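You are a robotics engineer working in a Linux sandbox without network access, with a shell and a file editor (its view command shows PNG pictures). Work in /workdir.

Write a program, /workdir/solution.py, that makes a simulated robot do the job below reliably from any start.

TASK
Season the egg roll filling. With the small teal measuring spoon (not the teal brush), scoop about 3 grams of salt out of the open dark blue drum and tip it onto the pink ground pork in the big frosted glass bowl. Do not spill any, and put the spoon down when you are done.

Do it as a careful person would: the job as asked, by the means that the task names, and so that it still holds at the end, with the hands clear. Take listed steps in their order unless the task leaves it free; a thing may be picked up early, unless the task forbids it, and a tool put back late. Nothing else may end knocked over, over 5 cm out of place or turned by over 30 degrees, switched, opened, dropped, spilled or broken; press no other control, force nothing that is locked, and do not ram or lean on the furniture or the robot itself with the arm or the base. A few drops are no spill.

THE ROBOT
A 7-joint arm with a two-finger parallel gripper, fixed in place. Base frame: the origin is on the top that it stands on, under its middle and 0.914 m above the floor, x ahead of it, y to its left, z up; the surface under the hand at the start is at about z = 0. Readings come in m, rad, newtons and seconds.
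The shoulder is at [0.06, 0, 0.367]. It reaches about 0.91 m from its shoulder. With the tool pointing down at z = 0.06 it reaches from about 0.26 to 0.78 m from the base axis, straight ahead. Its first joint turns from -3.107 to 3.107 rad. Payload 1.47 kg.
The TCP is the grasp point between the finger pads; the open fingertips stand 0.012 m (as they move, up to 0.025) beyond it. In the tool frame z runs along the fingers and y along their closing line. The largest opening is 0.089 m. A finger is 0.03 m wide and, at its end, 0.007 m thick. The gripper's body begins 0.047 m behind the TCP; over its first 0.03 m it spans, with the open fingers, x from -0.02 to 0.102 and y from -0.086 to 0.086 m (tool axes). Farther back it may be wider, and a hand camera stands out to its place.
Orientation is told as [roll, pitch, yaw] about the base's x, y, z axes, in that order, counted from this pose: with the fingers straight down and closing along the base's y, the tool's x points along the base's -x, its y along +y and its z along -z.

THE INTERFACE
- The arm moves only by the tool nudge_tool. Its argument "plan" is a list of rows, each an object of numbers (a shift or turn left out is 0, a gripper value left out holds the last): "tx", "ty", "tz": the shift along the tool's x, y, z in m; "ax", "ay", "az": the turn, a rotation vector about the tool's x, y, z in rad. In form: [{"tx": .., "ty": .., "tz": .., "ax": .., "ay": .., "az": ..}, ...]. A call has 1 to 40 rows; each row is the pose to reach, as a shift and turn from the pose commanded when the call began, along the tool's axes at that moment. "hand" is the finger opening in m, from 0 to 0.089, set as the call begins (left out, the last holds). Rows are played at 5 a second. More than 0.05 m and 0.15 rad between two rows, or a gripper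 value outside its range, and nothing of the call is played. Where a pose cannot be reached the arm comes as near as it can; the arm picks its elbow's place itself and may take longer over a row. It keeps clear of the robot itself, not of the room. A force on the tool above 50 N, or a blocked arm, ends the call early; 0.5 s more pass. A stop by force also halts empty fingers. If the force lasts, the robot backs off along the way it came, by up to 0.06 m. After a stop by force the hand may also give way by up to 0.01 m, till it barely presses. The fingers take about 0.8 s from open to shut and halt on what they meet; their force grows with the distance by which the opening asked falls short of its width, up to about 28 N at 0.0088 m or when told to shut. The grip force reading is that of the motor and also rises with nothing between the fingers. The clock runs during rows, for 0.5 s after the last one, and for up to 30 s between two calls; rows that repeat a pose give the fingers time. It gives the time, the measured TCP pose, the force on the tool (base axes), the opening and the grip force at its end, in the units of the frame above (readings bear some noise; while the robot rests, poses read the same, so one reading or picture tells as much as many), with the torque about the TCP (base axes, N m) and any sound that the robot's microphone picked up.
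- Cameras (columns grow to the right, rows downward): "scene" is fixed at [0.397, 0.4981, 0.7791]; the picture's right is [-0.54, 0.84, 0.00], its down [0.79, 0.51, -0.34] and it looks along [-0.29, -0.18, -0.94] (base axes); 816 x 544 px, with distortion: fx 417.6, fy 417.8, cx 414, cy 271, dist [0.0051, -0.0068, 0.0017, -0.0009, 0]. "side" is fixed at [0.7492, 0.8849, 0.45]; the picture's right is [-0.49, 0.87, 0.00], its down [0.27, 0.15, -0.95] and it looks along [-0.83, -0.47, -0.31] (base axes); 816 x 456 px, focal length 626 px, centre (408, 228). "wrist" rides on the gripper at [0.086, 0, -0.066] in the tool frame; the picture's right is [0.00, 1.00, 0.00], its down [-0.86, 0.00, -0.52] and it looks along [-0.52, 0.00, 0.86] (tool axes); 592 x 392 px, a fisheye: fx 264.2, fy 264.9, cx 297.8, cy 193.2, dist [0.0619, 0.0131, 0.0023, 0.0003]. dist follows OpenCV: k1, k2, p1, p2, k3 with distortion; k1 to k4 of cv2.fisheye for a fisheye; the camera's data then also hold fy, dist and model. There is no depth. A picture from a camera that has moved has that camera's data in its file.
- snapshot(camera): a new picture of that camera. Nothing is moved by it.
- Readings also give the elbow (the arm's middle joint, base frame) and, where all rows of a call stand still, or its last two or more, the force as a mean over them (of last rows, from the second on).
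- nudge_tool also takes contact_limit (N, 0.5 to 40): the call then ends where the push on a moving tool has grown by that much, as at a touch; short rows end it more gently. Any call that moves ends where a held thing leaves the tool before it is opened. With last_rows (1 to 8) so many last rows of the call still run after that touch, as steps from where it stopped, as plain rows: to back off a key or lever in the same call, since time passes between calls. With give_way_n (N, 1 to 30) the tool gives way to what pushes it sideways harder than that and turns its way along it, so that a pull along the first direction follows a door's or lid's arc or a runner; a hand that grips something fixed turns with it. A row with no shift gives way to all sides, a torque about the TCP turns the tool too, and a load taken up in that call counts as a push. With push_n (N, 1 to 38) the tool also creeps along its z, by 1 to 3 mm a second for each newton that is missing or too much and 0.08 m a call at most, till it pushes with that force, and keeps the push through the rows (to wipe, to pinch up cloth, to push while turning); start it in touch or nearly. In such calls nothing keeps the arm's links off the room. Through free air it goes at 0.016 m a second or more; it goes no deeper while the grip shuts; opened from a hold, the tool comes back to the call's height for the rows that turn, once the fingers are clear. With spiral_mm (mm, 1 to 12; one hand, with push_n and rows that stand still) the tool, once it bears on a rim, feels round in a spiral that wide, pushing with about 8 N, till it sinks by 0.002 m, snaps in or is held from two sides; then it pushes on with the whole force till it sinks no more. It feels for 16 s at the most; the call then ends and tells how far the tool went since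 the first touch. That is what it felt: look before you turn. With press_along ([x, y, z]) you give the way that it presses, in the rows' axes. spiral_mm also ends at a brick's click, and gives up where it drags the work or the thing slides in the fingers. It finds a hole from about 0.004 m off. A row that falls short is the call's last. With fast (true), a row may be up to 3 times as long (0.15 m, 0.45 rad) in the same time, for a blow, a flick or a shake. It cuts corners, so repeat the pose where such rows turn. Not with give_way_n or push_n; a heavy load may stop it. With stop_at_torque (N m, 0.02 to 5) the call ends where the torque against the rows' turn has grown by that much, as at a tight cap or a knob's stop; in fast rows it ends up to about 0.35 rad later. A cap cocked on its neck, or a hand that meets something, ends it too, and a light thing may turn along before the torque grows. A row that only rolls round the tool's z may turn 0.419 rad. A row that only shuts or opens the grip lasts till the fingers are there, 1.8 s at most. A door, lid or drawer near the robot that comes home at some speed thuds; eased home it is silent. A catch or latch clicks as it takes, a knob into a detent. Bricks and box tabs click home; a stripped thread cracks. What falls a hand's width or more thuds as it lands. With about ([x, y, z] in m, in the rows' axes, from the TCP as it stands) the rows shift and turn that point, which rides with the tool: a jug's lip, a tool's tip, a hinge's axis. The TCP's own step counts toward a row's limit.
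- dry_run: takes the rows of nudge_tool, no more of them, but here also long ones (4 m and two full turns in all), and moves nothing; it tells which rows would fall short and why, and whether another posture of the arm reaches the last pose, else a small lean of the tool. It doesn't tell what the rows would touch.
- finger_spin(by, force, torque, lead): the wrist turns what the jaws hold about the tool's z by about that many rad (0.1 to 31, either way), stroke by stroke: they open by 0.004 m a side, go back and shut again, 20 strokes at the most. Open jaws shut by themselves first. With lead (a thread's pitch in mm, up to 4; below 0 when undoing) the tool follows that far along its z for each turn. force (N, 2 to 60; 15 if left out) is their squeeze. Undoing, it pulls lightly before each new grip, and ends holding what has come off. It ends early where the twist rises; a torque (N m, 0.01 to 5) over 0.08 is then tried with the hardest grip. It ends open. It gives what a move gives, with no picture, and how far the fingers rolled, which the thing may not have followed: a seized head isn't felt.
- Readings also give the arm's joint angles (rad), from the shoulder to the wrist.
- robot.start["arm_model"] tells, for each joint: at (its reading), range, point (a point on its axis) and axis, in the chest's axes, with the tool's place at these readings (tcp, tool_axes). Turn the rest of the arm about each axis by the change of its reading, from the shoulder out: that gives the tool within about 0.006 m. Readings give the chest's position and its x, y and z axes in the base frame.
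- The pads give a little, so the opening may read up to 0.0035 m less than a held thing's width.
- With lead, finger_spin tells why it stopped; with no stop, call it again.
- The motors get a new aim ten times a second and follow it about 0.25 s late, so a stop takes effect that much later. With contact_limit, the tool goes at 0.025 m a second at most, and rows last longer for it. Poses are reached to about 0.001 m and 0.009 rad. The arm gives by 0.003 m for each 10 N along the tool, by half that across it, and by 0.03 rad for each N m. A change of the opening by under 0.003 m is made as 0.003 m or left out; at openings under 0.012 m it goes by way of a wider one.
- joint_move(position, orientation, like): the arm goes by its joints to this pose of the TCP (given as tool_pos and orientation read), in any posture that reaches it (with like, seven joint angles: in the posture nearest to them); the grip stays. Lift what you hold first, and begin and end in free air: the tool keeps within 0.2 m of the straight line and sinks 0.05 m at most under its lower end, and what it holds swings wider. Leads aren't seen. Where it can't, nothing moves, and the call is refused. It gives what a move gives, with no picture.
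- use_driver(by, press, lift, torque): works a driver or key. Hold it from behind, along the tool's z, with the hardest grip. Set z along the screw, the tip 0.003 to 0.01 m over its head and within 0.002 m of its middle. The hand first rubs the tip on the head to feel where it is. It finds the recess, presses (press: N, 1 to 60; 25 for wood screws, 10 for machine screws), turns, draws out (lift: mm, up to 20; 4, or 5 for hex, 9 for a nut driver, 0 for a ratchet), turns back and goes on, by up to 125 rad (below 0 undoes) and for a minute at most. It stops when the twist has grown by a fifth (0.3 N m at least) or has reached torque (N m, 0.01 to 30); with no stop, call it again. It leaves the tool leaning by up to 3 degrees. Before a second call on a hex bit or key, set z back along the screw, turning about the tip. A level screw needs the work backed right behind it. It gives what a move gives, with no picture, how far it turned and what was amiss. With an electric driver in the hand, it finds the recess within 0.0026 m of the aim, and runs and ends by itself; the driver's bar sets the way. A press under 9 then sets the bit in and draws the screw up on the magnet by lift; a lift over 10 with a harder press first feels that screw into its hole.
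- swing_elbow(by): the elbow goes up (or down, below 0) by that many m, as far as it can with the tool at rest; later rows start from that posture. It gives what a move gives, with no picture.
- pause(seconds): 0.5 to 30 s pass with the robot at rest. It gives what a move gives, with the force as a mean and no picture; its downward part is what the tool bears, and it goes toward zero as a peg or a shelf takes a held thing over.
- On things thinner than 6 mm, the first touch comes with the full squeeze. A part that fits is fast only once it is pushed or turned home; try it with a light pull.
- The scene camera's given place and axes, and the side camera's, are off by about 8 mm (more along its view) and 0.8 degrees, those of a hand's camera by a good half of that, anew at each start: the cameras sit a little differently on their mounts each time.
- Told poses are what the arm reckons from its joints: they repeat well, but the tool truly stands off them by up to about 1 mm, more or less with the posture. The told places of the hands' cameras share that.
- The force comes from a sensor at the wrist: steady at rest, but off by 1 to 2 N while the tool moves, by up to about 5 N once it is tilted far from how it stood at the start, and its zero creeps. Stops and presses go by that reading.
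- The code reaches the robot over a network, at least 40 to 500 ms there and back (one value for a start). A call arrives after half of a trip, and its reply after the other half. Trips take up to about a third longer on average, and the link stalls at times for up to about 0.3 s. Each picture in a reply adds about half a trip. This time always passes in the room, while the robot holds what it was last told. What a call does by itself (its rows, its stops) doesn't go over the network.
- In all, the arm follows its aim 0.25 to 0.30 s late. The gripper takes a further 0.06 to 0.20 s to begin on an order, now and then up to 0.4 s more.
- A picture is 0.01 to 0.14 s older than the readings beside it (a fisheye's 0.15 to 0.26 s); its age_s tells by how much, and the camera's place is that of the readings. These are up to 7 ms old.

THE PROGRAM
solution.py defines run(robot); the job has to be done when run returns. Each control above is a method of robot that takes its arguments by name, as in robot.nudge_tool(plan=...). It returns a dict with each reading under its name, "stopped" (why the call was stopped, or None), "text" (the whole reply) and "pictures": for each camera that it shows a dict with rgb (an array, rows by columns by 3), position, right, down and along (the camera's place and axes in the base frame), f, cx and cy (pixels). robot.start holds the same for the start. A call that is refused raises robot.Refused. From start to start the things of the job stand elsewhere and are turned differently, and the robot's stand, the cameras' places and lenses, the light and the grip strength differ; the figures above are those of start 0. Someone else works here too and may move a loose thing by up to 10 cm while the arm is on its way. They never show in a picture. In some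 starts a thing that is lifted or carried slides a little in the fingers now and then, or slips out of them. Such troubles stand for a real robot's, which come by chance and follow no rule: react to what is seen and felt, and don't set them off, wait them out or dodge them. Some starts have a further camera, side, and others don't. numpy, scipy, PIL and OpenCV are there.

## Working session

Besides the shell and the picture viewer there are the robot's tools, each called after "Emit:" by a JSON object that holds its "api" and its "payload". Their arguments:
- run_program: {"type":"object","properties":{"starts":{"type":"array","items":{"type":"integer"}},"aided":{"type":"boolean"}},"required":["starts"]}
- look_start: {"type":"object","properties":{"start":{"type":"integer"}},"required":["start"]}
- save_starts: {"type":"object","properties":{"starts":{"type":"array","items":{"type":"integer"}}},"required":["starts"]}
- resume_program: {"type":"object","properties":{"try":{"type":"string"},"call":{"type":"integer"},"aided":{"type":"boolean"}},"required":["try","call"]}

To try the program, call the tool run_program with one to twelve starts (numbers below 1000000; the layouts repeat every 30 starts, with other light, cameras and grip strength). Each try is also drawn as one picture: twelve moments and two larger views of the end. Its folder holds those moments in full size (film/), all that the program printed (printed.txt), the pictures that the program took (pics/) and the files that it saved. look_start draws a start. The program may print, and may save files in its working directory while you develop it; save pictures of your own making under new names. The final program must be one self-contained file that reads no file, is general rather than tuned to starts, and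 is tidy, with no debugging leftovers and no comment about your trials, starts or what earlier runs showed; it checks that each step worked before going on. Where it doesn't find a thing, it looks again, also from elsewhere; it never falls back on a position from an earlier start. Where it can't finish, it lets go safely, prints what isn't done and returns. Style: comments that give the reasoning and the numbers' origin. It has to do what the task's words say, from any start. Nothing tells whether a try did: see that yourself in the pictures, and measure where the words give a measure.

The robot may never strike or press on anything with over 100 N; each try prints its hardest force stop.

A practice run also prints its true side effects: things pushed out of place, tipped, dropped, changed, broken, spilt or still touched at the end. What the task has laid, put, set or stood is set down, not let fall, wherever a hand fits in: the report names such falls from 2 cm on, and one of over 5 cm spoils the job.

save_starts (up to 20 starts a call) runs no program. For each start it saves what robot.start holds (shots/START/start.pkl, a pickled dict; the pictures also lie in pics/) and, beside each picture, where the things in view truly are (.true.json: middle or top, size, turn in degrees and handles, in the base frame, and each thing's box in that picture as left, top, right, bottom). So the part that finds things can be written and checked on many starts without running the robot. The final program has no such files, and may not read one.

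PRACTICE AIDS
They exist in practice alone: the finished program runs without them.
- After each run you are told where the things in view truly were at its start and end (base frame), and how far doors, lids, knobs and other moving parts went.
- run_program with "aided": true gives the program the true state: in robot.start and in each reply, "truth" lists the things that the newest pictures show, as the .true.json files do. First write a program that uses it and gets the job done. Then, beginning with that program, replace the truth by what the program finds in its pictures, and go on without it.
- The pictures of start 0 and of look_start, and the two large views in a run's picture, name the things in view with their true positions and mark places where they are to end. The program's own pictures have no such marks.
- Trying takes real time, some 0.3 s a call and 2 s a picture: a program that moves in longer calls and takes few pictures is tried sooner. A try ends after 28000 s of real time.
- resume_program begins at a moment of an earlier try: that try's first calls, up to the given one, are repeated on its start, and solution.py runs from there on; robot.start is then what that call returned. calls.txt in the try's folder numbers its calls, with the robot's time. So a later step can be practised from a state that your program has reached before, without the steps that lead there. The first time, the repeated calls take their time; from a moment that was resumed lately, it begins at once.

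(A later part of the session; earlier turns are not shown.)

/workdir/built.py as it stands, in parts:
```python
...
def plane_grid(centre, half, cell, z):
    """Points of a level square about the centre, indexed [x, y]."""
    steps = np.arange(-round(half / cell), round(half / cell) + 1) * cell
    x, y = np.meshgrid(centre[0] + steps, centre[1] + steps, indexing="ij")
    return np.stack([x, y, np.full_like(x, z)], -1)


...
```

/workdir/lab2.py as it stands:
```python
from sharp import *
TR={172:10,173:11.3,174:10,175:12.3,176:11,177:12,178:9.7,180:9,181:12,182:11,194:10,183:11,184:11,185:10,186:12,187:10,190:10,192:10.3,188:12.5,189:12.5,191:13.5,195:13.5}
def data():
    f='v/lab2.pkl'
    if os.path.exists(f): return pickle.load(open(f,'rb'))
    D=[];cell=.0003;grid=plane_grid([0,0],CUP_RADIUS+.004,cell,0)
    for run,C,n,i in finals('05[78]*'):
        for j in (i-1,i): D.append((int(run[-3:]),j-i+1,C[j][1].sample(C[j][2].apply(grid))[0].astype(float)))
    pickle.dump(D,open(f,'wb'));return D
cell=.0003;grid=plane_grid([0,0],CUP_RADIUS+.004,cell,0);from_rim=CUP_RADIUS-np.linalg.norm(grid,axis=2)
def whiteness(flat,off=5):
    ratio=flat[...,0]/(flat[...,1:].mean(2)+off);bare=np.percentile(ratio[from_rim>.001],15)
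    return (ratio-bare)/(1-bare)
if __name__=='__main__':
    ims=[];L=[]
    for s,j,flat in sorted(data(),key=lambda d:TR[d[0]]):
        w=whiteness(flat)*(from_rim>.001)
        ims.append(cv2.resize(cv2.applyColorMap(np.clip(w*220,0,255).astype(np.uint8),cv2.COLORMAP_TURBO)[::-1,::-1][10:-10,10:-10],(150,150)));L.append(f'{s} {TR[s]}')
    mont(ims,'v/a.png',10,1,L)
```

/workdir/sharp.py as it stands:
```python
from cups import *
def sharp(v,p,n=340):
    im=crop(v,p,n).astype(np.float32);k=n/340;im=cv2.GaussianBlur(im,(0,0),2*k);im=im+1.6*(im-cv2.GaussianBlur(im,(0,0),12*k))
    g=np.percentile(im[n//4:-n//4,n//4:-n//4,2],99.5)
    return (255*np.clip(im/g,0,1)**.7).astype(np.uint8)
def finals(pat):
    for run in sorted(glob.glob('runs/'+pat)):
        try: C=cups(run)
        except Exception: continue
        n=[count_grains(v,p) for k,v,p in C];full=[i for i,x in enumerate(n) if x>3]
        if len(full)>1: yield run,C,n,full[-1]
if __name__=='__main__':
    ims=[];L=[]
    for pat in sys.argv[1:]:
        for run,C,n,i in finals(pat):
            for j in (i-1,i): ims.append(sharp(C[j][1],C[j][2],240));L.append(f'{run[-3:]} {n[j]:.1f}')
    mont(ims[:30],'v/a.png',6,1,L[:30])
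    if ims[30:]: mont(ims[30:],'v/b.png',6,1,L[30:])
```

View /workdir/v/a.png

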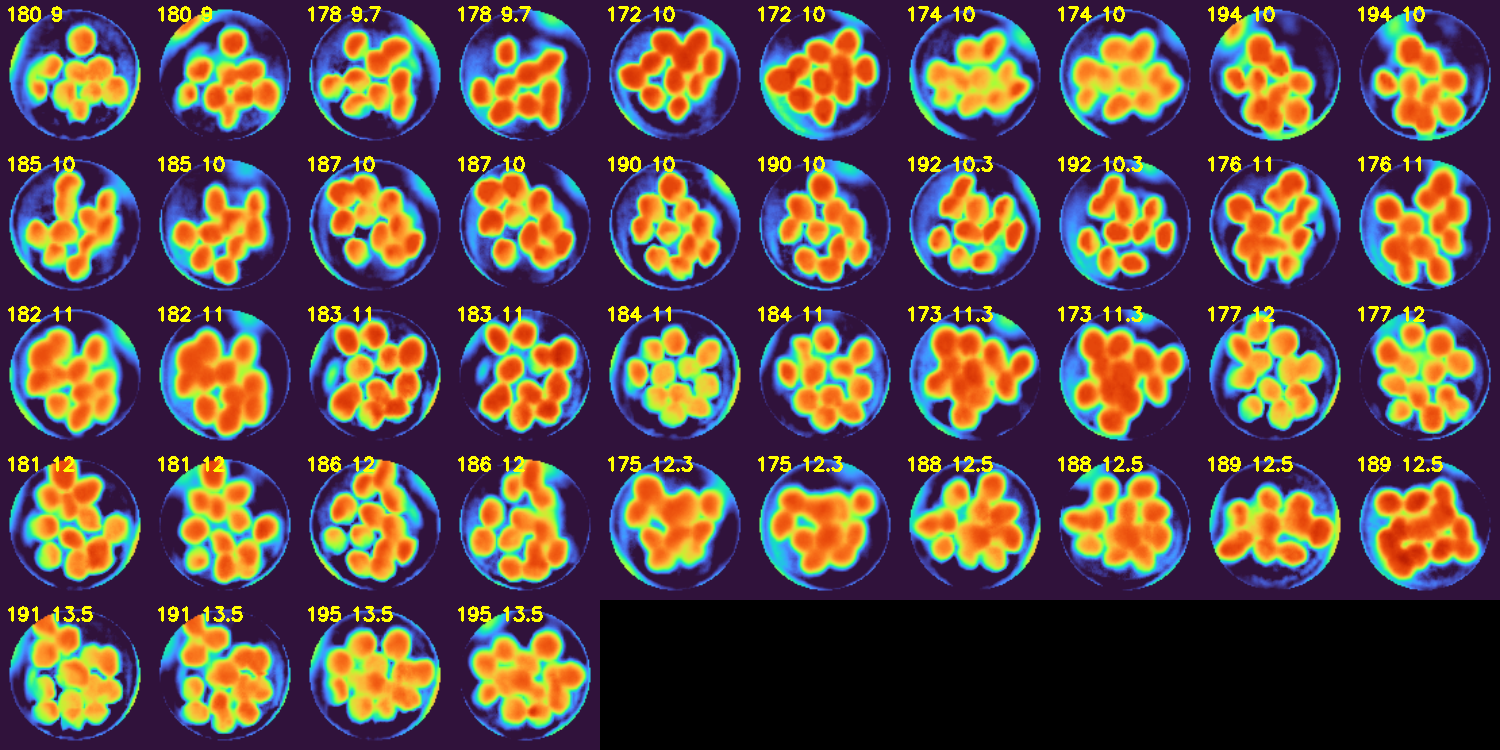

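```bash
cd /workdir && cat > y4.py <<'E'
from lab2 import *
from itertools import combinations
D=data();y=np.array([TR[s] for s,j,f in D]);g=np.array([s for s,j,f in D]);J=np.array([j for s,j,f in D])
def feats(flat):
    F={};inside=from_rim>.001
    for off in (0,5):
        w=whiteness(flat,off);w=w/np.percentile(w[from_rim>.003],92);wi=w*inside
        for th in (.55,.65,.75,.85):
            F[f'A{off}_{th}']=ndimage.binary_opening(wi>th,iterations=3).sum()*cell**2/24.4e-6
        m=ndimage.binary_dilation(ndimage.binary_opening(wi>.7,iterations=3),iterations=4)
        for sg in (1.5,2.5):
            sm=ndimage.gaussian_filter(np.clip(wi,0,1)*m,sg*1e-3/cell)
            for th in (.7,.8,.88): F[f'C{off}_{sg}_{th}']=(sm>th).sum()*cell**2/24.4e-6
        if off==0:
          red=flat[...,0]
          for nm,im in (('r',red*(from_rim>cell)),('l',np.log(red+15)),('w',np.sqrt(red)*np.clip(w,0,1))):
            for sg in (.8,1.,1.2):
              spots=-ndimage.gaussian_laplace(im,sg*1e-3/cell)
              for rr in (6,9):
                near=np.linalg.norm(plane_grid([0,0],rr,1,0),axis=2)<=rr
                pk=(spots==ndimage.maximum_filter(spots,footprint=near))&(spots>0)&inside
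                F[f'P{nm}{sg}_{rr}']=(pk&(ndimage.gaussian_filter(w,2)>.78)).sum()
    return F
Fs=[feats(f) for s,j,f in D];K=list(Fs[0]);X=np.array([[F[k] for k in K] for F in Fs],float)
def loo(c):
    A=np.c_[X[:,c],np.ones(len(y))];e=np.zeros(len(y))
    for s in set(g):
        t=g!=s;e[~t]=A[~t]@np.linalg.lstsq(A[t],y[t],rcond=None)[0]-y[~t]
    return e,np.linalg.lstsq(A,y,rcond=None)[0]
print('sd y',y.std())
for n in (1,2,3):
    R=sorted((loo(list(c))[0].std(),c) for c in combinations(range(len(K)),n) if n<3 or (K[c[0]][0]=='A' and {K[c[1]][0],K[c[2]][0]}=={'C','P'}))
    for sd,c in R[:7]: e,b=loo(list(c));print(round(sd,2),[K[i] for i in c],b.round(2),'drum',e[J==0].std().round(2),np.abs(e).max().round(1))
E
python y4.py
```

```text
sd y 1.2367980520228852
0.82 ['A0_0.55'] [0.72 2.54] drum 0.73 1.6
0.85 ['A5_0.55'] [0.72 2.71] drum 0.77 1.8
0.88 ['A0_0.65'] [0.71 3.46] drum 0.78 1.7
0.9 ['A5_0.65'] [0.71 3.65] drum 0.81 1.9
0.94 ['A0_0.75'] [0.7  4.52] drum 0.85 1.8
0.99 ['C0_1.5_0.7'] [0.57 6.41] drum 0.89 2.4
0.99 ['A5_0.75'] [0.69 4.88] drum 0.92 2.1
0.77 ['A5_0.65', 'A5_0.85'] [ 1.61 -1.11  2.01] drum 0.61 1.9
0.77 ['A0_0.65', 'A5_0.85'] [ 1.39 -0.88  2.28] drum 0.65 1.9
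0.79 ['A0_0.75', 'A5_0.85'] [ 1.88 -1.4   3.2 ] drum 0.63 2.2
0.79 ['A0_0.55', 'A5_0.85'] [ 1.09 -0.51  1.8 ] drum 0.68 1.8
0.79 ['A5_0.65', 'A5_0.75'] [ 2.67 -2.09  2.12] drum 0.7 1.6
0.8 ['A5_0.55', 'A5_0.85'] [ 1.2  -0.63  1.62] drum 0.68 1.7
0.8 ['A0_0.65', 'A0_0.85'] [ 1.53 -0.98  1.9 ] drum 0.69 1.9
0.78 ['A0_0.55', 'Pl1.2_9', 'C5_1.5_0.88'] [ 1.01 -0.35 -0.29  3.31] drum 0.65 1.8
0.78 ['A0_0.55', 'C0_1.5_0.88', 'Pl1.2_9'] [ 1.04 -0.28 -0.38  3.33] drum 0.66 1.7
0.8 ['A0_0.55', 'C0_1.5_0.8', 'Pl1.2_9'] [ 1.09 -0.25 -0.37  3.46] drum 0.68 1.5
0.8 ['A0_0.55', 'Pl1.2_9', 'C5_1.5_0.8'] [ 1.04 -0.34 -0.23  3.38] drum 0.68 1.5
0.81 ['A0_0.55', 'Pl1.2_9', 'C5_2.5_0.8'] [ 0.97 -0.35 -0.18  3.56] drum 0.68 1.5
0.81 ['A0_0.65', 'Pl1.2_9', 'C5_1.5_0.88'] [ 1.08 -0.3  -0.41  3.32] drum 0.68 1.8
0.81 ['A0_0.65', 'C0_1.5_0.88', 'Pl1.2_9'] [ 1.14 -0.41 -0.35  3.34] drum 0.69 1.7
```

```bash
cd /workdir && ls && wc -l src/*.py && grep -n "def count_grains" -A75 src/f_spoon.py
```

```text
__pycache__
at.py
base.py
built.py
cam.py
chk.py
cups.py
cv.py
dev.py
e1.py
e2.py
e3.py
e4.py
e5.py
e6.py
e7.py
ed.py
fin.py
hv.py
kin.py
lab.py
lab2.py
land.py
mk.py
mont.py
pics
pv.py
rs.py
runs
sharp.py
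shots
sl.py
sol_047.py
solution.py
sp.py
src
src_bak4
src_bak5
src_bak6
src_bak6b
src_bak7
src_bak8
src_bak9
start0
summ.py
t.py
t1.py
t2.py
t3.py
t4.py
t5.py
tr.py
v
x.py
x1.py
x2.py
x2d.py
x2h.py
x3.py
x4.py
xs.py
y.py
y2.py
y3.py
y4.py
   29 src/a_head.py
   85 src/b_geom.py
  161 src/c_arm.py
  149 src/d_cam.py
   45 src/e_hand.py
  174 src/f_spoon.py
  206 src/g_room.py
  253 src/h_plan.py
  651 src/i_job.py
 1753 total
156:def count_grains(view, spoon):
157-    """How many grains lie in the level cup, to about one grain.
158-
159-    It is the mean of two counts that err in different ways: the bright spots of a grain's size
160-    (6 mm), and the area that isn't teal, of which each grain covers 24.4 mm2."""
161-    cell = 0.0003
162-    grid = plane_grid([0, 0], CUP_RADIUS + 0.004, cell, 0)
163-    from_rim = CUP_RADIUS - np.linalg.norm(grid, axis=2)
164-    flat, valid = view.sample(spoon.apply(grid))
165-    inside = valid & (from_rim > 0.001)
166-    red = flat[..., 0].astype(float)
167-    ratio = red / (flat[..., 1:].mean(2) + 5)
168-    bare = np.percentile(ratio[from_rim > 0.001], 15)   # the cup's own colour in this light
169-    white = (ratio - bare) / (1 - bare)
170-    area = ndimage.binary_opening(inside & (white > 0.55), iterations=3).sum() * cell ** 2
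171-    spots = -ndimage.gaussian_laplace(red * (from_rim > cell), 0.0012 / cell)
172-    near = np.linalg.norm(plane_grid([0, 0], 6, 1, 0), axis=2) <= 6
173-    peaks = (spots == ndimage.maximum_filter(spots, footprint=near)) & (spots > 0) & inside
174-    return (area / 24.4e-6 + (peaks & (ndimage.gaussian_filter(white, 2) > 0.75)).sum()) / 2
```

```bash
cd /workdir && cat lab2.py && cat y4.py && cat fin.py && cat sharp.py && cat cups.py
```

```text
from sharp import *
TR={172:10,173:11.3,174:10,175:12.3,176:11,177:12,178:9.7,180:9,181:12,182:11,194:10,183:11,184:11,185:10,186:12,187:10,190:10,192:10.3,188:12.5,189:12.5,191:13.5,195:13.5}
def data():
    f='v/lab2.pkl'
    if os.path.exists(f): return pickle.load(open(f,'rb'))
    D=[];cell=.0003;grid=plane_grid([0,0],CUP_RADIUS+.004,cell,0)
    for run,C,n,i in finals('05[78]*'):
        for j in (i-1,i): D.append((int(run[-3:]),j-i+1,C[j][1].sample(C[j][2].apply(grid))[0].astype(float)))
    pickle.dump(D,open(f,'wb'));return D
cell=.0003;grid=plane_grid([0,0],CUP_RADIUS+.004,cell,0);from_rim=CUP_RADIUS-np.linalg.norm(grid,axis=2)
def whiteness(flat,off=5):
    ratio=flat[...,0]/(flat[...,1:].mean(2)+off);bare=np.percentile(ratio[from_rim>.001],15)
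    return (ratio-bare)/(1-bare)
if __name__=='__main__':
    ims=[];L=[]
    for s,j,flat in sorted(data(),key=lambda d:TR[d[0]]):
        w=whiteness(flat)*(from_rim>.001)
        ims.append(cv2.resize(cv2.applyColorMap(np.clip(w*220,0,255).astype(np.uint8),cv2.COLORMAP_TURBO)[::-1,::-1][10:-10,10:-10],(150,150)));L.append(f'{s} {TR[s]}')
    mont(ims,'v/a.png',10,1,L)
from lab2 import *
from itertools import combinations
D=data();y=np.array([TR[s] for s,j,f in D]);g=np.array([s for s,j,f in D]);J=np.array([j for s,j,f in D])
def feats(flat):
    F={};inside=from_rim>.001
    for off in (0,5):
        w=whiteness(flat,off);w=w/np.percentile(w[from_rim>.003],92);wi=w*inside
        for th in (.55,.65,.75,.85):
            F[f'A{off}_{th}']=ndimage.binary_opening(wi>th,iterations=3).sum()*cell**2/24.4e-6
        m=ndimage.binary_dilation(ndimage.binary_opening(wi>.7,iterations=3),iterations=4)
        for sg in (1.5,2.5):
            sm=ndimage.gaussian_filter(np.clip(wi,0,1)*m,sg*1e-3/cell)
            for th in (.7,.8,.88): F[f'C{off}_{sg}_{th}']=(sm>th).sum()*cell**2/24.4e-6
        if off==0:
          red=flat[...,0]
          for nm,im in (('r',red*(from_rim>cell)),('l',np.log(red+15)),('w',np.sqrt(red)*np.clip(w,0,1))):
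            for sg in (.8,1.,1.2):
              spots=-ndimage.gaussian_laplace(im,sg*1e-3/cell)
              for rr in (6,9):
                near=np.linalg.norm(plane_grid([0,0],rr,1,0),axis=2)<=rr
                pk=(spots==ndimage.maximum_filter(spots,footprint=near))&(spots>0)&inside
                F[f'P{nm}{sg}_{rr}']=(pk&(ndimage.gaussian_filter(w,2)>.78)).sum()
    return F
Fs=[feats(f) for s,j,f in D];K=list(Fs[0]);X=np.array([[F[k] for k in K] for F in Fs],float)
def loo(c):
    A=np.c_[X[:,c],np.ones(len(y))];e=np.zeros(len(y))
    for s in set(g):
        t=g!=s;e[~t]=A[~t]@np.linalg.lstsq(A[t],y[t],rcond=None)[0]-y[~t]
    return e,np.linalg.lstsq(A,y,rcond=None)[0]
print('sd y',y.std())
for n in (1,2,3):
    R=sorted((loo(list(c))[0].std(),c) for c in combinations(range(len(K)),n) if n<3 or (K[c[0]][0]=='A' and {K[c[1]][0],K[c[2]][0]}=={'C','P'}))
    for sd,c in R[:7]: e,b=loo(list(c));print(round(sd,2),[K[i] for i in c],b.round(2),'drum',e[J==0].std().round(2),np.abs(e).max().round(1))
"""fin.py RUNS: the last load of each run, as weighed over the drum and as seen over the bowl"""
from cups import *
ims=[];L=[]
for r in sys.argv[1:]:
    for run in sorted(glob.glob('runs/'+r+'*')):
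        try: C=cups(run)
        except Exception as e: print(run,e);continue
        n=[count_grains(v,p) for k,v,p in C];full=[i for i,x in enumerate(n) if x>3]
        if len(full)<2: print(run,'none');continue
        i=full[-1]
        for j in (i-1,i):
            ims.append(cv2.resize(crop(C[j][1],C[j][2],180),(180,180)));L.append(f"{run.split('start')[1]} {n[j]:.1f}")
        print(run[5:],round(n[i-1],1),round(n[i],1),'after',np.round(n[i+1:],1))
mont(ims,'v/a.png',8,1,L)
from cups import *
def sharp(v,p,n=340):
    im=crop(v,p,n).astype(np.float32);k=n/340;im=cv2.GaussianBlur(im,(0,0),2*k);im=im+1.6*(im-cv2.GaussianBlur(im,(0,0),12*k))
    g=np.percentile(im[n//4:-n//4,n//4:-n//4,2],99.5)
    return (255*np.clip(im/g,0,1)**.7).astype(np.uint8)
def finals(pat):
    for run in sorted(glob.glob('runs/'+pat)):
        try: C=cups(run)
        except Exception: continue
        n=[count_grains(v,p) for k,v,p in C];full=[i for i,x in enumerate(n) if x>3]
        if len(full)>1: yield run,C,n,full[-1]
if __name__=='__main__':
    ims=[];L=[]
    for pat in sys.argv[1:]:
        for run,C,n,i in finals(pat):
            for j in (i-1,i): ims.append(sharp(C[j][1],C[j][2],240));L.append(f'{run[-3:]} {n[j]:.1f}')
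    mont(ims[:30],'v/a.png',6,1,L[:30])
    if ims[30:]: mont(ims[30:],'v/b.png',6,1,L[30:])
"""cups.py RUN... : rectified close-ups of the held cup, with reading"""
from dev import *
def cups(run,first=0):
    f=f'v/C{os.path.basename(run)}.pkl'
    if os.path.exists(f): return pickle.load(open(f,'rb'))
    s,V=wrist_views(run,0.015);out=[]
    resumed=not os.path.exists(run+"/pics/000_wrist.png")
    try: mount=Pose([0,0,0],np.eye(3)) if resumed else replay(run,4).mount
    except Exception: mount=pickle.load(open(f'v/J{os.path.basename(run)}_0.pkl','rb'))[1]
    sp=Pose([0,0,CUP_DEPTH],spoon_axes(0,REST_DIP));hold=None
    H=[grasp_pose(sp,Grasp(b,0,rad(l),0)).inv()@sp for l in (45,60,30) for b in (.075,.055,.04)]
    for k,v in enumerate(V):
        if k<12 and not resumed: continue
        v.pose=v.told@mount;best=(None,[0])
        if (teal(v)[1][250:330,280:320]>.3).mean()<.3: continue
        for h in ([hold] if hold else [])+H:
            r=fit_spoon([v],v.tool@h,np.array([.01,.003,.004,.03,.08,.03]))
            if r[1][0]>best[1][0]: best=r
            if best[1][0]>.85: break
        if best[1][0]>.6:
            hold=v.tool.inv()@best[0];out.append((k,v,best[0]))
    pickle.dump(out,open(f,'wb'));return out
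def crop(v,p,n=150): return v.sample(p.apply(plane_grid([0,0],.0195,.039/n,0)))[0][::-1,::-1,::-1].copy()
if __name__=='__main__':
    ims=[];L=[]
    for r in sys.argv[1:]:
        for run in sorted(glob.glob('runs/'+r+'*')):
            for k,v,p in cups(run):
                ims.append(crop(v,p,140));L.append(f"{run.split('start')[1]}:{k} {count_grains(v,p):.1f}")
    mont(ims,'v/a.png',10,1,L)
```

```bash
cd /workdir && cat src/a_head.py src/i_job.py | sed -n 1,420p
```

```text
"""Seasons the egg roll filling: about 3 g of salt go from the drum onto the pork, by the teal spoon.

1. The wrist camera takes stereo pictures from several stations. They give a height map of the
   counter, the rims of drum and bowl, the pork and the spoon.
2. The hand takes the spoon near the end of its handle, leaning back so that its camera sees into
   the cup. A spoon that lies too tight for that is first moved to a free place.
3. It scoops, a little deeper each time, and counts the coarse grains in the cup till they make 3 g.
   Too much is tipped back into the drum.
4. It carries the spoon level over the pork, turns it over there and sees that it is empty.
5. It lays the spoon on bare counter, sees that it lies there, and rises.

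Each way is checked against the map and the arm's model before it is taken. After a mishap the job
is taken up again from where it stands. Units are m, rad, N and g; places are in the base frame.
"""

from collections import namedtuple
from contextlib import suppress
from functools import cache
from itertools import islice, product

import cv2
import numpy as np
from scipy import ndimage
from scipy.optimize import least_squares
from scipy.signal import fftconvolve
from scipy.spatial.transform import Rotation

rad = np.radians
UP = np.array([0.0, 0.0, 1.0])


# ------------------------------------------------------------------ the job

OPEN = 0.089
CARRY = 0.025   # m in 0.2 s: gentle enough to keep the grains in the cup
WANTED, EMPTY = 3.0, 0.35   # g; a glint in the empty cup can pass for one grain
GRAIN = 0.28   # g: 50 grains weigh 14 g on the kitchen scale
GUARD = 6.0   # N: well over the sensor's 2 N of error in motion, and too little to shift the bowl

# Grasps to work with. The camera faces the cup, so that it can count the salt, and the hand leans
# back over the handle, so that it needn't point upwards to tip the cup over.
WORK_LEANS = ((rad(45), 0.0), (rad(53), 0.05), (rad(60), 0.15), (rad(38), 0.25))
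WORK_SPOTS = ((0.088, 0.0), (0.075, 0.15))   # far back, there is more handle to slide along
# Any sound grasp, just to move the spoon. Only near the cup is it high enough for a rolled hand.
ANY_GRASPS = [(Grasp(back, rad(flip), rad(lean), rad(roll)),
               0.02 * abs(roll) + 3 * abs(back - 0.05) + 0.002 * abs(lean))
              for back in (0.0, 0.03, 0.05, 0.07, 0.09) for flip in (0, 180) for lean in (-35, -20, 0, 20, 40, 55)
              for roll in ((0, -10, 10) if back < 0.06 else (0,))]
# For the tightest places: the cup is round, so the hand needn't stand square to the handle.
CUP_GRASPS = [(Grasp(0.0, rad(flip + askew), rad(lean), rad(roll)), 0.01 * abs(roll) + 0.002 * abs(askew))
              for flip in (0, 180) for askew in range(-45, 46, 15) for lean in range(-30, 51, 10)
              for roll in (-14, -7, 0, 7, 14)]


def rotated(plans, by):
    """The plans with the first few last, so that a new attempt isn't the same as one that failed."""
    by %= len(plans) or 1
    return plans[by:] + plans[:by]


def effort(plan):
    return 0.25 * (plan.lead is None) - plan.merit


class Lost(Trouble):
    """The spoon has left the fingers."""


class Job:
    def __init__(self, robot):
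        self.robot, self.arm = robot, Arm(robot)
        self.mount = Pose(np.zeros(3), np.eye(3))
        self.stations = []
        self.room = self.planner = None
        self.bowl = self.pork = self.drum = self.salt = None
        self.spoon = None     # its pose while it lies
        self.fallen = False   # whether it has slipped out since it was last held
        self.misses = []      # where it lay at the attempts to take it since then
        self.tried = []       # the azimuths and leans of the grasps by which it has been moved
        self.hold = None      # its pose in the tool frame while it is held
        self.way_out = None   # the pose in free air from which the hand came down to the counter
        self.choices = None   # the grasps that are fit for scooping
        self.view = None      # the latest picture of the spoon
        self.load = 0.0       # grams in the cup
        self.given = 0.0      # grams on the pork
        self.dug = SKIMMING   # the depth down to which the strokes have cleared their way through the salt
        self.furrows = []     # the azimuths of strokes that went as deep as they can, or failed
        self.setbacks = 0     # how often the spoon has slid, slipped out or been overfilled

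    # -- moving and looking

    def go(self, poses, **options):
        stopped = self.arm.move(poses, **options)
        self.check_hold(stopped)
        if stopped:
            raise Trouble(f"the arm was stopped: {stopped}")
        if not self.arm.is_at(poses[-1], 0.008):
            raise Trouble("the arm fell short of its way")

    def check_hold(self, stopped=None):
        if self.hold and (self.arm.gap < 0.005 or "left the tool" in (stopped or "")):
            contents = " with salt in it" if self.load >= EMPTY else ""
            self.part_with_spoon()
            raise Lost("the spoon slipped out of the fingers" + contents)

    def part_with_spoon(self):
        held = self.arm.pose @ self.hold
        self.spoon = lying(held.p, azimuth_of(held.R[:, 0]))
        self.hold, self.fallen, self.load = None, True, 0.0
        self.setbacks += 1

    def back_out(self):
        """Leaves the counter the way the hand came."""
        if self.way_out:
            self.go([self.arm.pose.shifted(0.02 * UP), self.way_out], step=0.015)
            self.way_out = None

    def rise(self):
        """Up to the travelling height. Where straight up is too far for the arm, or too near the
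        post on its stand, it slants towards the free space in front of the robot."""
        self.back_out()
        for aside in (0.0, 0.06, 0.12):
            pose = self.arm.pose
            if pose.p[2] < TRAVEL - 0.01:
                front = heading(azimuth_of([0.45, 0] - pose.p[:2]))
                self.check_hold(self.arm.move([pose.at_height(TRAVEL).shifted(aside * front)], step=CARRY))
        if self.arm.pose.p[2] < TRAVEL - 0.01:
            raise Trouble("the arm can't rise from where it is")

    def begin(self, plans):
        """Goes to the start of the first of the plans that the arm agrees to, and gives that plan."""
        still_valid = (plan for plan in plans if plan.lead is None or self.arm.is_at(plan.lead[0]))
        for plan in islice(still_valid, 10):
            if plan.lead is None:
                self.rise()
                there = self.arm.swing_to(plan.task.poses[0], plan.posture)
                self.check_hold(self.arm.reading["stopped"])
                if there and self.arm.can_follow(plan.task.poses):
                    self.go(plan.task.poses[1:2])
                    return plan._replace(task=plan.task._replace(poses=plan.task.poses[1:]))
            elif self.arm.can_follow(plan.lead + plan.task.poses):
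                self.go(plan.lead + plan.task.poses[:1], step=CARRY, turn_step=0.1)
                return plan
        return None

    def look(self):
        self.arm.reading = self.robot.pause(seconds=0.5)   # pictures are up to 0.26 s old
        view = View(self.robot.snapshot(camera="wrist")["pictures"]["wrist"], self.mount)
        fingers = [] if self.hold else finger_parts(self.arm.gap)   # a held handle shows between them
        view.hide([self.arm.pose.apply(part) for part in fingers + body_parts()[:1]])
        return view

    # -- finding the things

    def station(self, target, swivel):
        """Three pictures from 0.47 m above the target, or from as near to that as is easy to reach."""
        self.rise()
        if self.arm.gap < OPEN - 0.01:
            self.arm.set_gap(OPEN)
        model = self.arm.model
        bearing = min(azimuth_of(target - model.shoulder), rad(100))   # the stand's post is at 130 degrees
        eye = level(model.shoulder + np.clip(apart(target, model.shoulder), 0.36, 0.73) * heading(bearing), 0.47)
        facing = bearing + swivel
        # The camera looks 31 degrees back from the fingers; they would hide what lies further back.
        R = tool_axes(facing, rad(17) + np.arctan2((target - eye) @ heading(facing), 0.42))
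        poses = [Pose(eye + 0.04 * heading(facing + a) - R @ CAMERA, R) for a in rad([0, 120, 240])]
        q, there = model.solve(np.vstack([self.arm.joints, model.seeds(eye)]), poses[0].p, R, 30, ease=0.3)
        if not there.any() or not self.arm.swing_to(poses[0], min(q[there], key=lambda a: np.abs(a[2::2]).sum())):
            return []
        views = [self.look()]
        for pose in poses[1:]:
            self.arm.move([pose])
            if not self.arm.is_at(pose, 0.03):
                return []
            views.append(self.look())
        return views

    def lookouts(self, first):
        """Places to look from: the first one, then others ever further round the robot."""
        shoulder = self.arm.model.shoulder
        return [first] + [shoulder + reach * heading(azimuth_of(first - shoulder) + rad(swing))
                          for swing in (0, 25, -25, 65, -65, 110, -110, 155, -155) for reach in (0.33, 0.7)]

    def survey(self):
        """Looks round till pork, drum and spoon are found, each in pictures from right above it.

        Four stations at least make a clean map. The hand faces another way at each of them,
        which lets align tell the camera's mount."""
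        lookouts = self.lookouts(self.arm.pose.p if self.spoon is None else self.spoon.p)
        self.stations, visited, found = [], [], []
        while True:
            wanted = found + self.hunches() + (lookouts if len(found) < 3 or len(self.stations) < 4 else [])
            wanted = [place for place in wanted if all(apart(place, seen) > 0.15 for seen in visited)]
            if not wanted:
                break
            visited.append(wanted[0])
            if views := self.station(wanted[0], (-0.5, 0.5, 0.0)[len(self.stations) % 3]):
                self.stations.append(views)
                self.mount = align([view for views in self.stations[-5:] for view in views], self.mount, True)
                found = self.find_things()
        if len(found) < 3:
            names = [name for name in ("pork", "drum", "spoon") if getattr(self, name) is None]
            raise Trouble("could not find the " + " or the ".join(names))
        self.salt = self.room.salt_level(self.drum)
        self.room.take_out(self.spoon)
        self.settle()

    def hunches(self):
        """Places where the map so far shows something like a vessel that is still missing."""
        if not self.stations:
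            return []
        bowls = self.room.bowl_guesses() if self.pork is None else []
        drums = self.room.drum_guesses() if self.drum is None else []
        return bowls[:3] + drums + bowls[3:]

    def find_spoon_again(self):
        """Looks for the spoon where it should lie, and then from higher up and from elsewhere."""
        self.back_out()
        self.arm.set_gap(PEEP_GAP)
        seen = self.sight_lying_spoon()
        for number, place in enumerate(self.lookouts(self.spoon.p)):
            if seen is None and (views := self.station(place, (0.0, 0.5, -0.5)[number % 3])):
                align(views, self.mount, False)
                seen = self.spoon_in(views)
        if seen is None:
            raise Trouble("could not find the spoon again")
        self.spoon = seen
        if is_raised(seen):
            self.settle()
        self.arm.set_gap(PEEP_GAP)

    def spoon_in(self, views):
        vessels = [place for place in (self.bowl, self.drum) if self.fallen and place is not None]
        return next(filter(None, (find_spoon(views, vessel) for vessel in [None] + vessels)), None)

    def find_things(self):
        self.room = room = Room(self.stations, self.arm.model.shoulder)
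        self.bowl = room.vessel(room.bowl_guesses(), BOWL_RADIUS, BOWL_TOP)
        self.drum = room.vessel(room.drum_guesses(), DRUM_RADIUS, DRUM_TOP)
        self.pork = None if self.bowl is None else pork_spot(room.nearest_views(self.bowl), self.bowl)
        near = self.spoon and self.spoon_in(room.nearest_views(self.spoon.p, 9))
        self.spoon = near or self.spoon_in(room.views[-9:])
        return [place for place in (self.pork, self.drum, self.spoon and self.spoon.p) if place is not None]

    def settle(self):
        self.room.settle(self.bowl, self.drum, self.spoon)
        self.planner = Planner(self.arm.model, self.room)

    def sight_spoon(self, guess, slack, pivot=None):
        """The spoon's pose near the guess in a new picture, or None if it isn't there."""
        self.view = self.look()
        fits = []
        for slide in (0, -0.012, 0.012, -0.025, 0.025):
            fits.append(fit_spoon([self.view], guess.shifted(slide * guess.R[:, 0]), slack, pivot))
            if fits[-1][1][0] > 0.8:
                break
        pose, (share,) = max(fits, key=lambda fit: fit[1][0])
        return pose if share > 0.6 else None

    def sight_lying_spoon(self):
        seen = self.sight_spoon(self.spoon, LYING)   # a shift along its sloping axis changes its height
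        return seen and fit_spoon([self.view], seen.at_height(self.spoon.p[2]), LYING)[0]

    def check_spoon_in_hand(self):
        """Measures how the spoon sits now, as it may slide in the fingers."""
        self.check_hold()
        expected = self.arm.pose @ self.hold
        seen = self.sight_spoon(expected, HELD, self.arm.pose.apply(pad_corner(HELD_GAP)))
        self.check_hold()
        if seen is None:
            raise Trouble("the spoon isn't where it should be in the fingers")
        self.hold = self.arm.pose.inv() @ seen
        self.setbacks += expected.inv().apply(seen.p)[0] < -0.005

    # -- taking the spoon and putting it down

    def work_grasps(self):
        """The grasps, with their costs, with which the arm can scoop in the drum."""
        choices, flat = [], lying(np.zeros(2), 0)
        for (lean, lean_cost), (back, back_cost) in product(WORK_LEANS, WORK_SPOTS):
            grasp = Grasp(back, 0.0, lean, 0.0)
            hold = grasp_pose(flat, grasp).inv() @ flat
            plans = self.planner.by_swing(self.planner.scoops(self.drum, self.salt, hold))
            if plans:
                choices.append((grasp, lean_cost + back_cost + 0.4 - plans[0].merit))
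        if not choices:
            raise Trouble("the drum is out of reach")
        least = min(cost for _, cost in choices)
        return [(grasp, cost - least) for grasp, cost in choices]

    def touch_down(self, pose):
        """Goes straight down to about the pose till it touches. Gives how much higher that was."""
        self.check_hold(self.arm.move([pose.shifted(-0.008 * UP)], step=0.002, contact_limit=3))
        return self.arm.pose.p[2] - pose.p[2]

    def pick(self, plan):
        """From the start of a grasping plan: takes the spoon. False if it has moved or is missed."""
        grasp, (self.way_out, hover, planned) = plan.task.note, plan.task.poses
        seen = self.sight_lying_spoon()
        self.arm.set_gap(grasp_gap(grasp))
        self.go([hover], contact_limit=GUARD)
        if grasp.lean > rad(-25):   # else the camera is under the hand and sees the spoon edge on
            seen = self.sight_lying_spoon() or seen
        if seen is None or apart(grasp_pose(seen, grasp).p, planned.p) > 0.012:
            return False
        self.spoon, pose, lift = seen, grasp_pose(seen, grasp), 0.0018   # the tips advance as they shut
        if self.setbacks and is_upside_down(self.view, seen):
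            # The handle then lies flat and only 3 mm high, and it looks about 10 mm longer than it is.
            pose, lift = pose.shifted(level(0.015 * seen.R[:, 0], 0)), 0.0003
        self.go([pose.shifted(0.025 * UP)])
        higher = self.touch_down(pose)
        if higher > 0.006:   # a finger stands on something
            return False
        higher *= not is_raised(seen)   # then the fingers may find nothing to touch
        self.go([pose.shifted((higher + lift) * UP)])
        self.arm.set_gap(0.0)
        if abs(self.arm.gap + SPARE_GAP - grasp_gap(grasp)) > 0.005:
            self.arm.set_gap(grasp_gap(grasp))
            return False
        self.hold = self.arm.pose.inv() @ self.spoon.shifted(higher * UP)
        self.fallen, self.misses = False, []
        self.back_out()
        return True

    def slide(self, plan):
        """From the start of a sliding plan: draws the spoon out, unless it has been moved meanwhile.

        The fingers press with 5 N all the way. Without that the round cup would roll out from under them."""
        entry, hover, pose, drawn, exit_pose = plan.task.poses
        seen = self.sight_lying_spoon() or self.spoon   # a camera under the hand sees it edge on
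        if apart(seen.p, self.spoon.p) > 0.01:
            return
        self.arm.set_gap(0.0)
        self.way_out = entry
        self.go([hover.shifted(seen.p - self.spoon.p)], contact_limit=GUARD)
        self.touch_down(pose.shifted(seen.p - self.spoon.p))
        inside = self.arm.pose
        self.arm.move([inside] * 6 + [drawn.at_height(inside.p[2])], step=0.004, contact_limit=2.5 * GUARD,
                      push_n=5, press_along=(-inside.R[2]).tolist())
        self.spoon = seen.shifted(level(self.arm.pose.p - inside.p, 0))
        if apart(self.arm.pose.p, drawn.p) < apart(self.arm.pose.p, pose.p):
            self.way_out = exit_pose

    def ways_down(self, blocked, choices=None):
        """Plans to lay the spoon on the nearest bare counter; given grasps, where one of them is easy."""
        gap, landing = self.arm.gap + SPARE_GAP, self.planner.landing(self.hold)
        held, tasks = self.arm.pose @ self.hold, []
        for cost, place in self.planner.resting_places(held.apply([-0.05, 0, 0]), azimuth_of(held.R[:, 0])):
            if any(apart(place.p, spot) < 0.12 for spot in blocked):
                continue
            if choices:
                grasps = (self.planner.grasp_room(place, choices[:1]) > 0.012
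                          and self.planner.by_swing(self.planner.grasps(place, choices[:2])))
                if not grasps or grasps[0].merit < 0.1:
                    continue
                cost = cost / 2 - grasps[0].merit
            first, *rest = poses = [place @ pose for pose in landing]
            if self.planner.room_left(poses, gap) > 0:
                tasks += [task._replace(poses=task.poses + rest)
                          for task in self.planner.approaches(first, gap, self.hold, cost, place)[:1]]
            if len(tasks) == 30:
                yield from self.plans_for(tasks)[:6]
                tasks = []
        yield from self.plans_for(tasks)

    def put_down(self, choices=None):
        """Lays the spoon on the counter. A touch well above it is something else, so it tries elsewhere."""
        gap, blocked = self.arm.gap + SPARE_GAP, []
        while len(blocked) < 4:
            plan = (choices and self.begin(self.ways_down(blocked, choices))) or self.begin(self.ways_down(blocked))
            if plan is None:
                break
            self.way_out, hover, pose, *rest = plan.task.poses
            self.check_hold(self.arm.move([hover], contact_limit=GUARD))
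            if self.arm.is_at(hover) and self.touch_down(pose) < 0.015:
                self.arm.move(rest, step=0.005, turn_step=0.05, contact_limit=3 * GUARD)
                self.spoon, self.hold = plan.task.note, None
                self.arm.set_gap(gap)
                return self.back_out()
            blocked.append(plan.task.note.p)
            self.back_out()
        raise Trouble("found no place to put the spoon down")

    def plans_for(self, tasks, least=-np.inf):
        """Plans of at least that merit to get to one of the tasks. The spoon is carried low and
        direct where the arm can, and never swung by the joints while there is salt in it."""
        plans = []
        if not (self.hold and self.load >= EMPTY):
            plans += self.planner.by_swing(tasks)
        if self.hold:
            plans += self.planner.by_transit(tasks, self.arm.pose, self.arm.joints, self.arm.gap, self.hold)
        return sorted((plan for plan in plans if plan.merit > least), key=effort)

    def take_spoon(self):
        """Gets the spoon into a working grasp. It is first moved if it lies too tight for one,
        and turned over if it has fallen on its face."""
        self.choices = self.choices or self.work_grasps()
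        self.arm.set_gap(PEEP_GAP)
        for _ in range(10):
            skip = sum(apart(self.spoon.p, place) < 0.01 for place in self.misses) ** 2   # go another way next
            self.misses.append(self.spoon.p)
            tasks = [] if is_raised(self.spoon) else self.planner.grasps(self.spoon, self.choices)
            if plan := self.begin(self.plans_for(tasks, -0.15)[skip:]):
                if self.pick(plan):
                    self.weigh()
                    if not (self.setbacks and is_upside_down(self.view, self.arm.pose @ self.hold)):
                        return
                    self.hold, self.load = self.hold @ Pose(np.zeros(3), spoon_axes(0, roll=np.pi)), 0.0
                    self.put_down(self.choices)
            else:
                self.make_room(skip)
            self.find_spoon_again()
        raise Trouble("could not get hold of the spoon")

    def make_room(self, skip):
        """Moves the spoon to a freer place: by any sound grasp, else by drawing it, else by a tight grasp."""

        def grasps(planner, choices):   # a way to hold the hand that hasn't helped so far costs more
            choices = [(grasp, cost + 0.12 * self.tried.count((grasp.azimuth, grasp.lean))) for grasp, cost in choices]
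            return rotated(self.plans_for(planner.grasps(self.spoon, choices)), skip)
```

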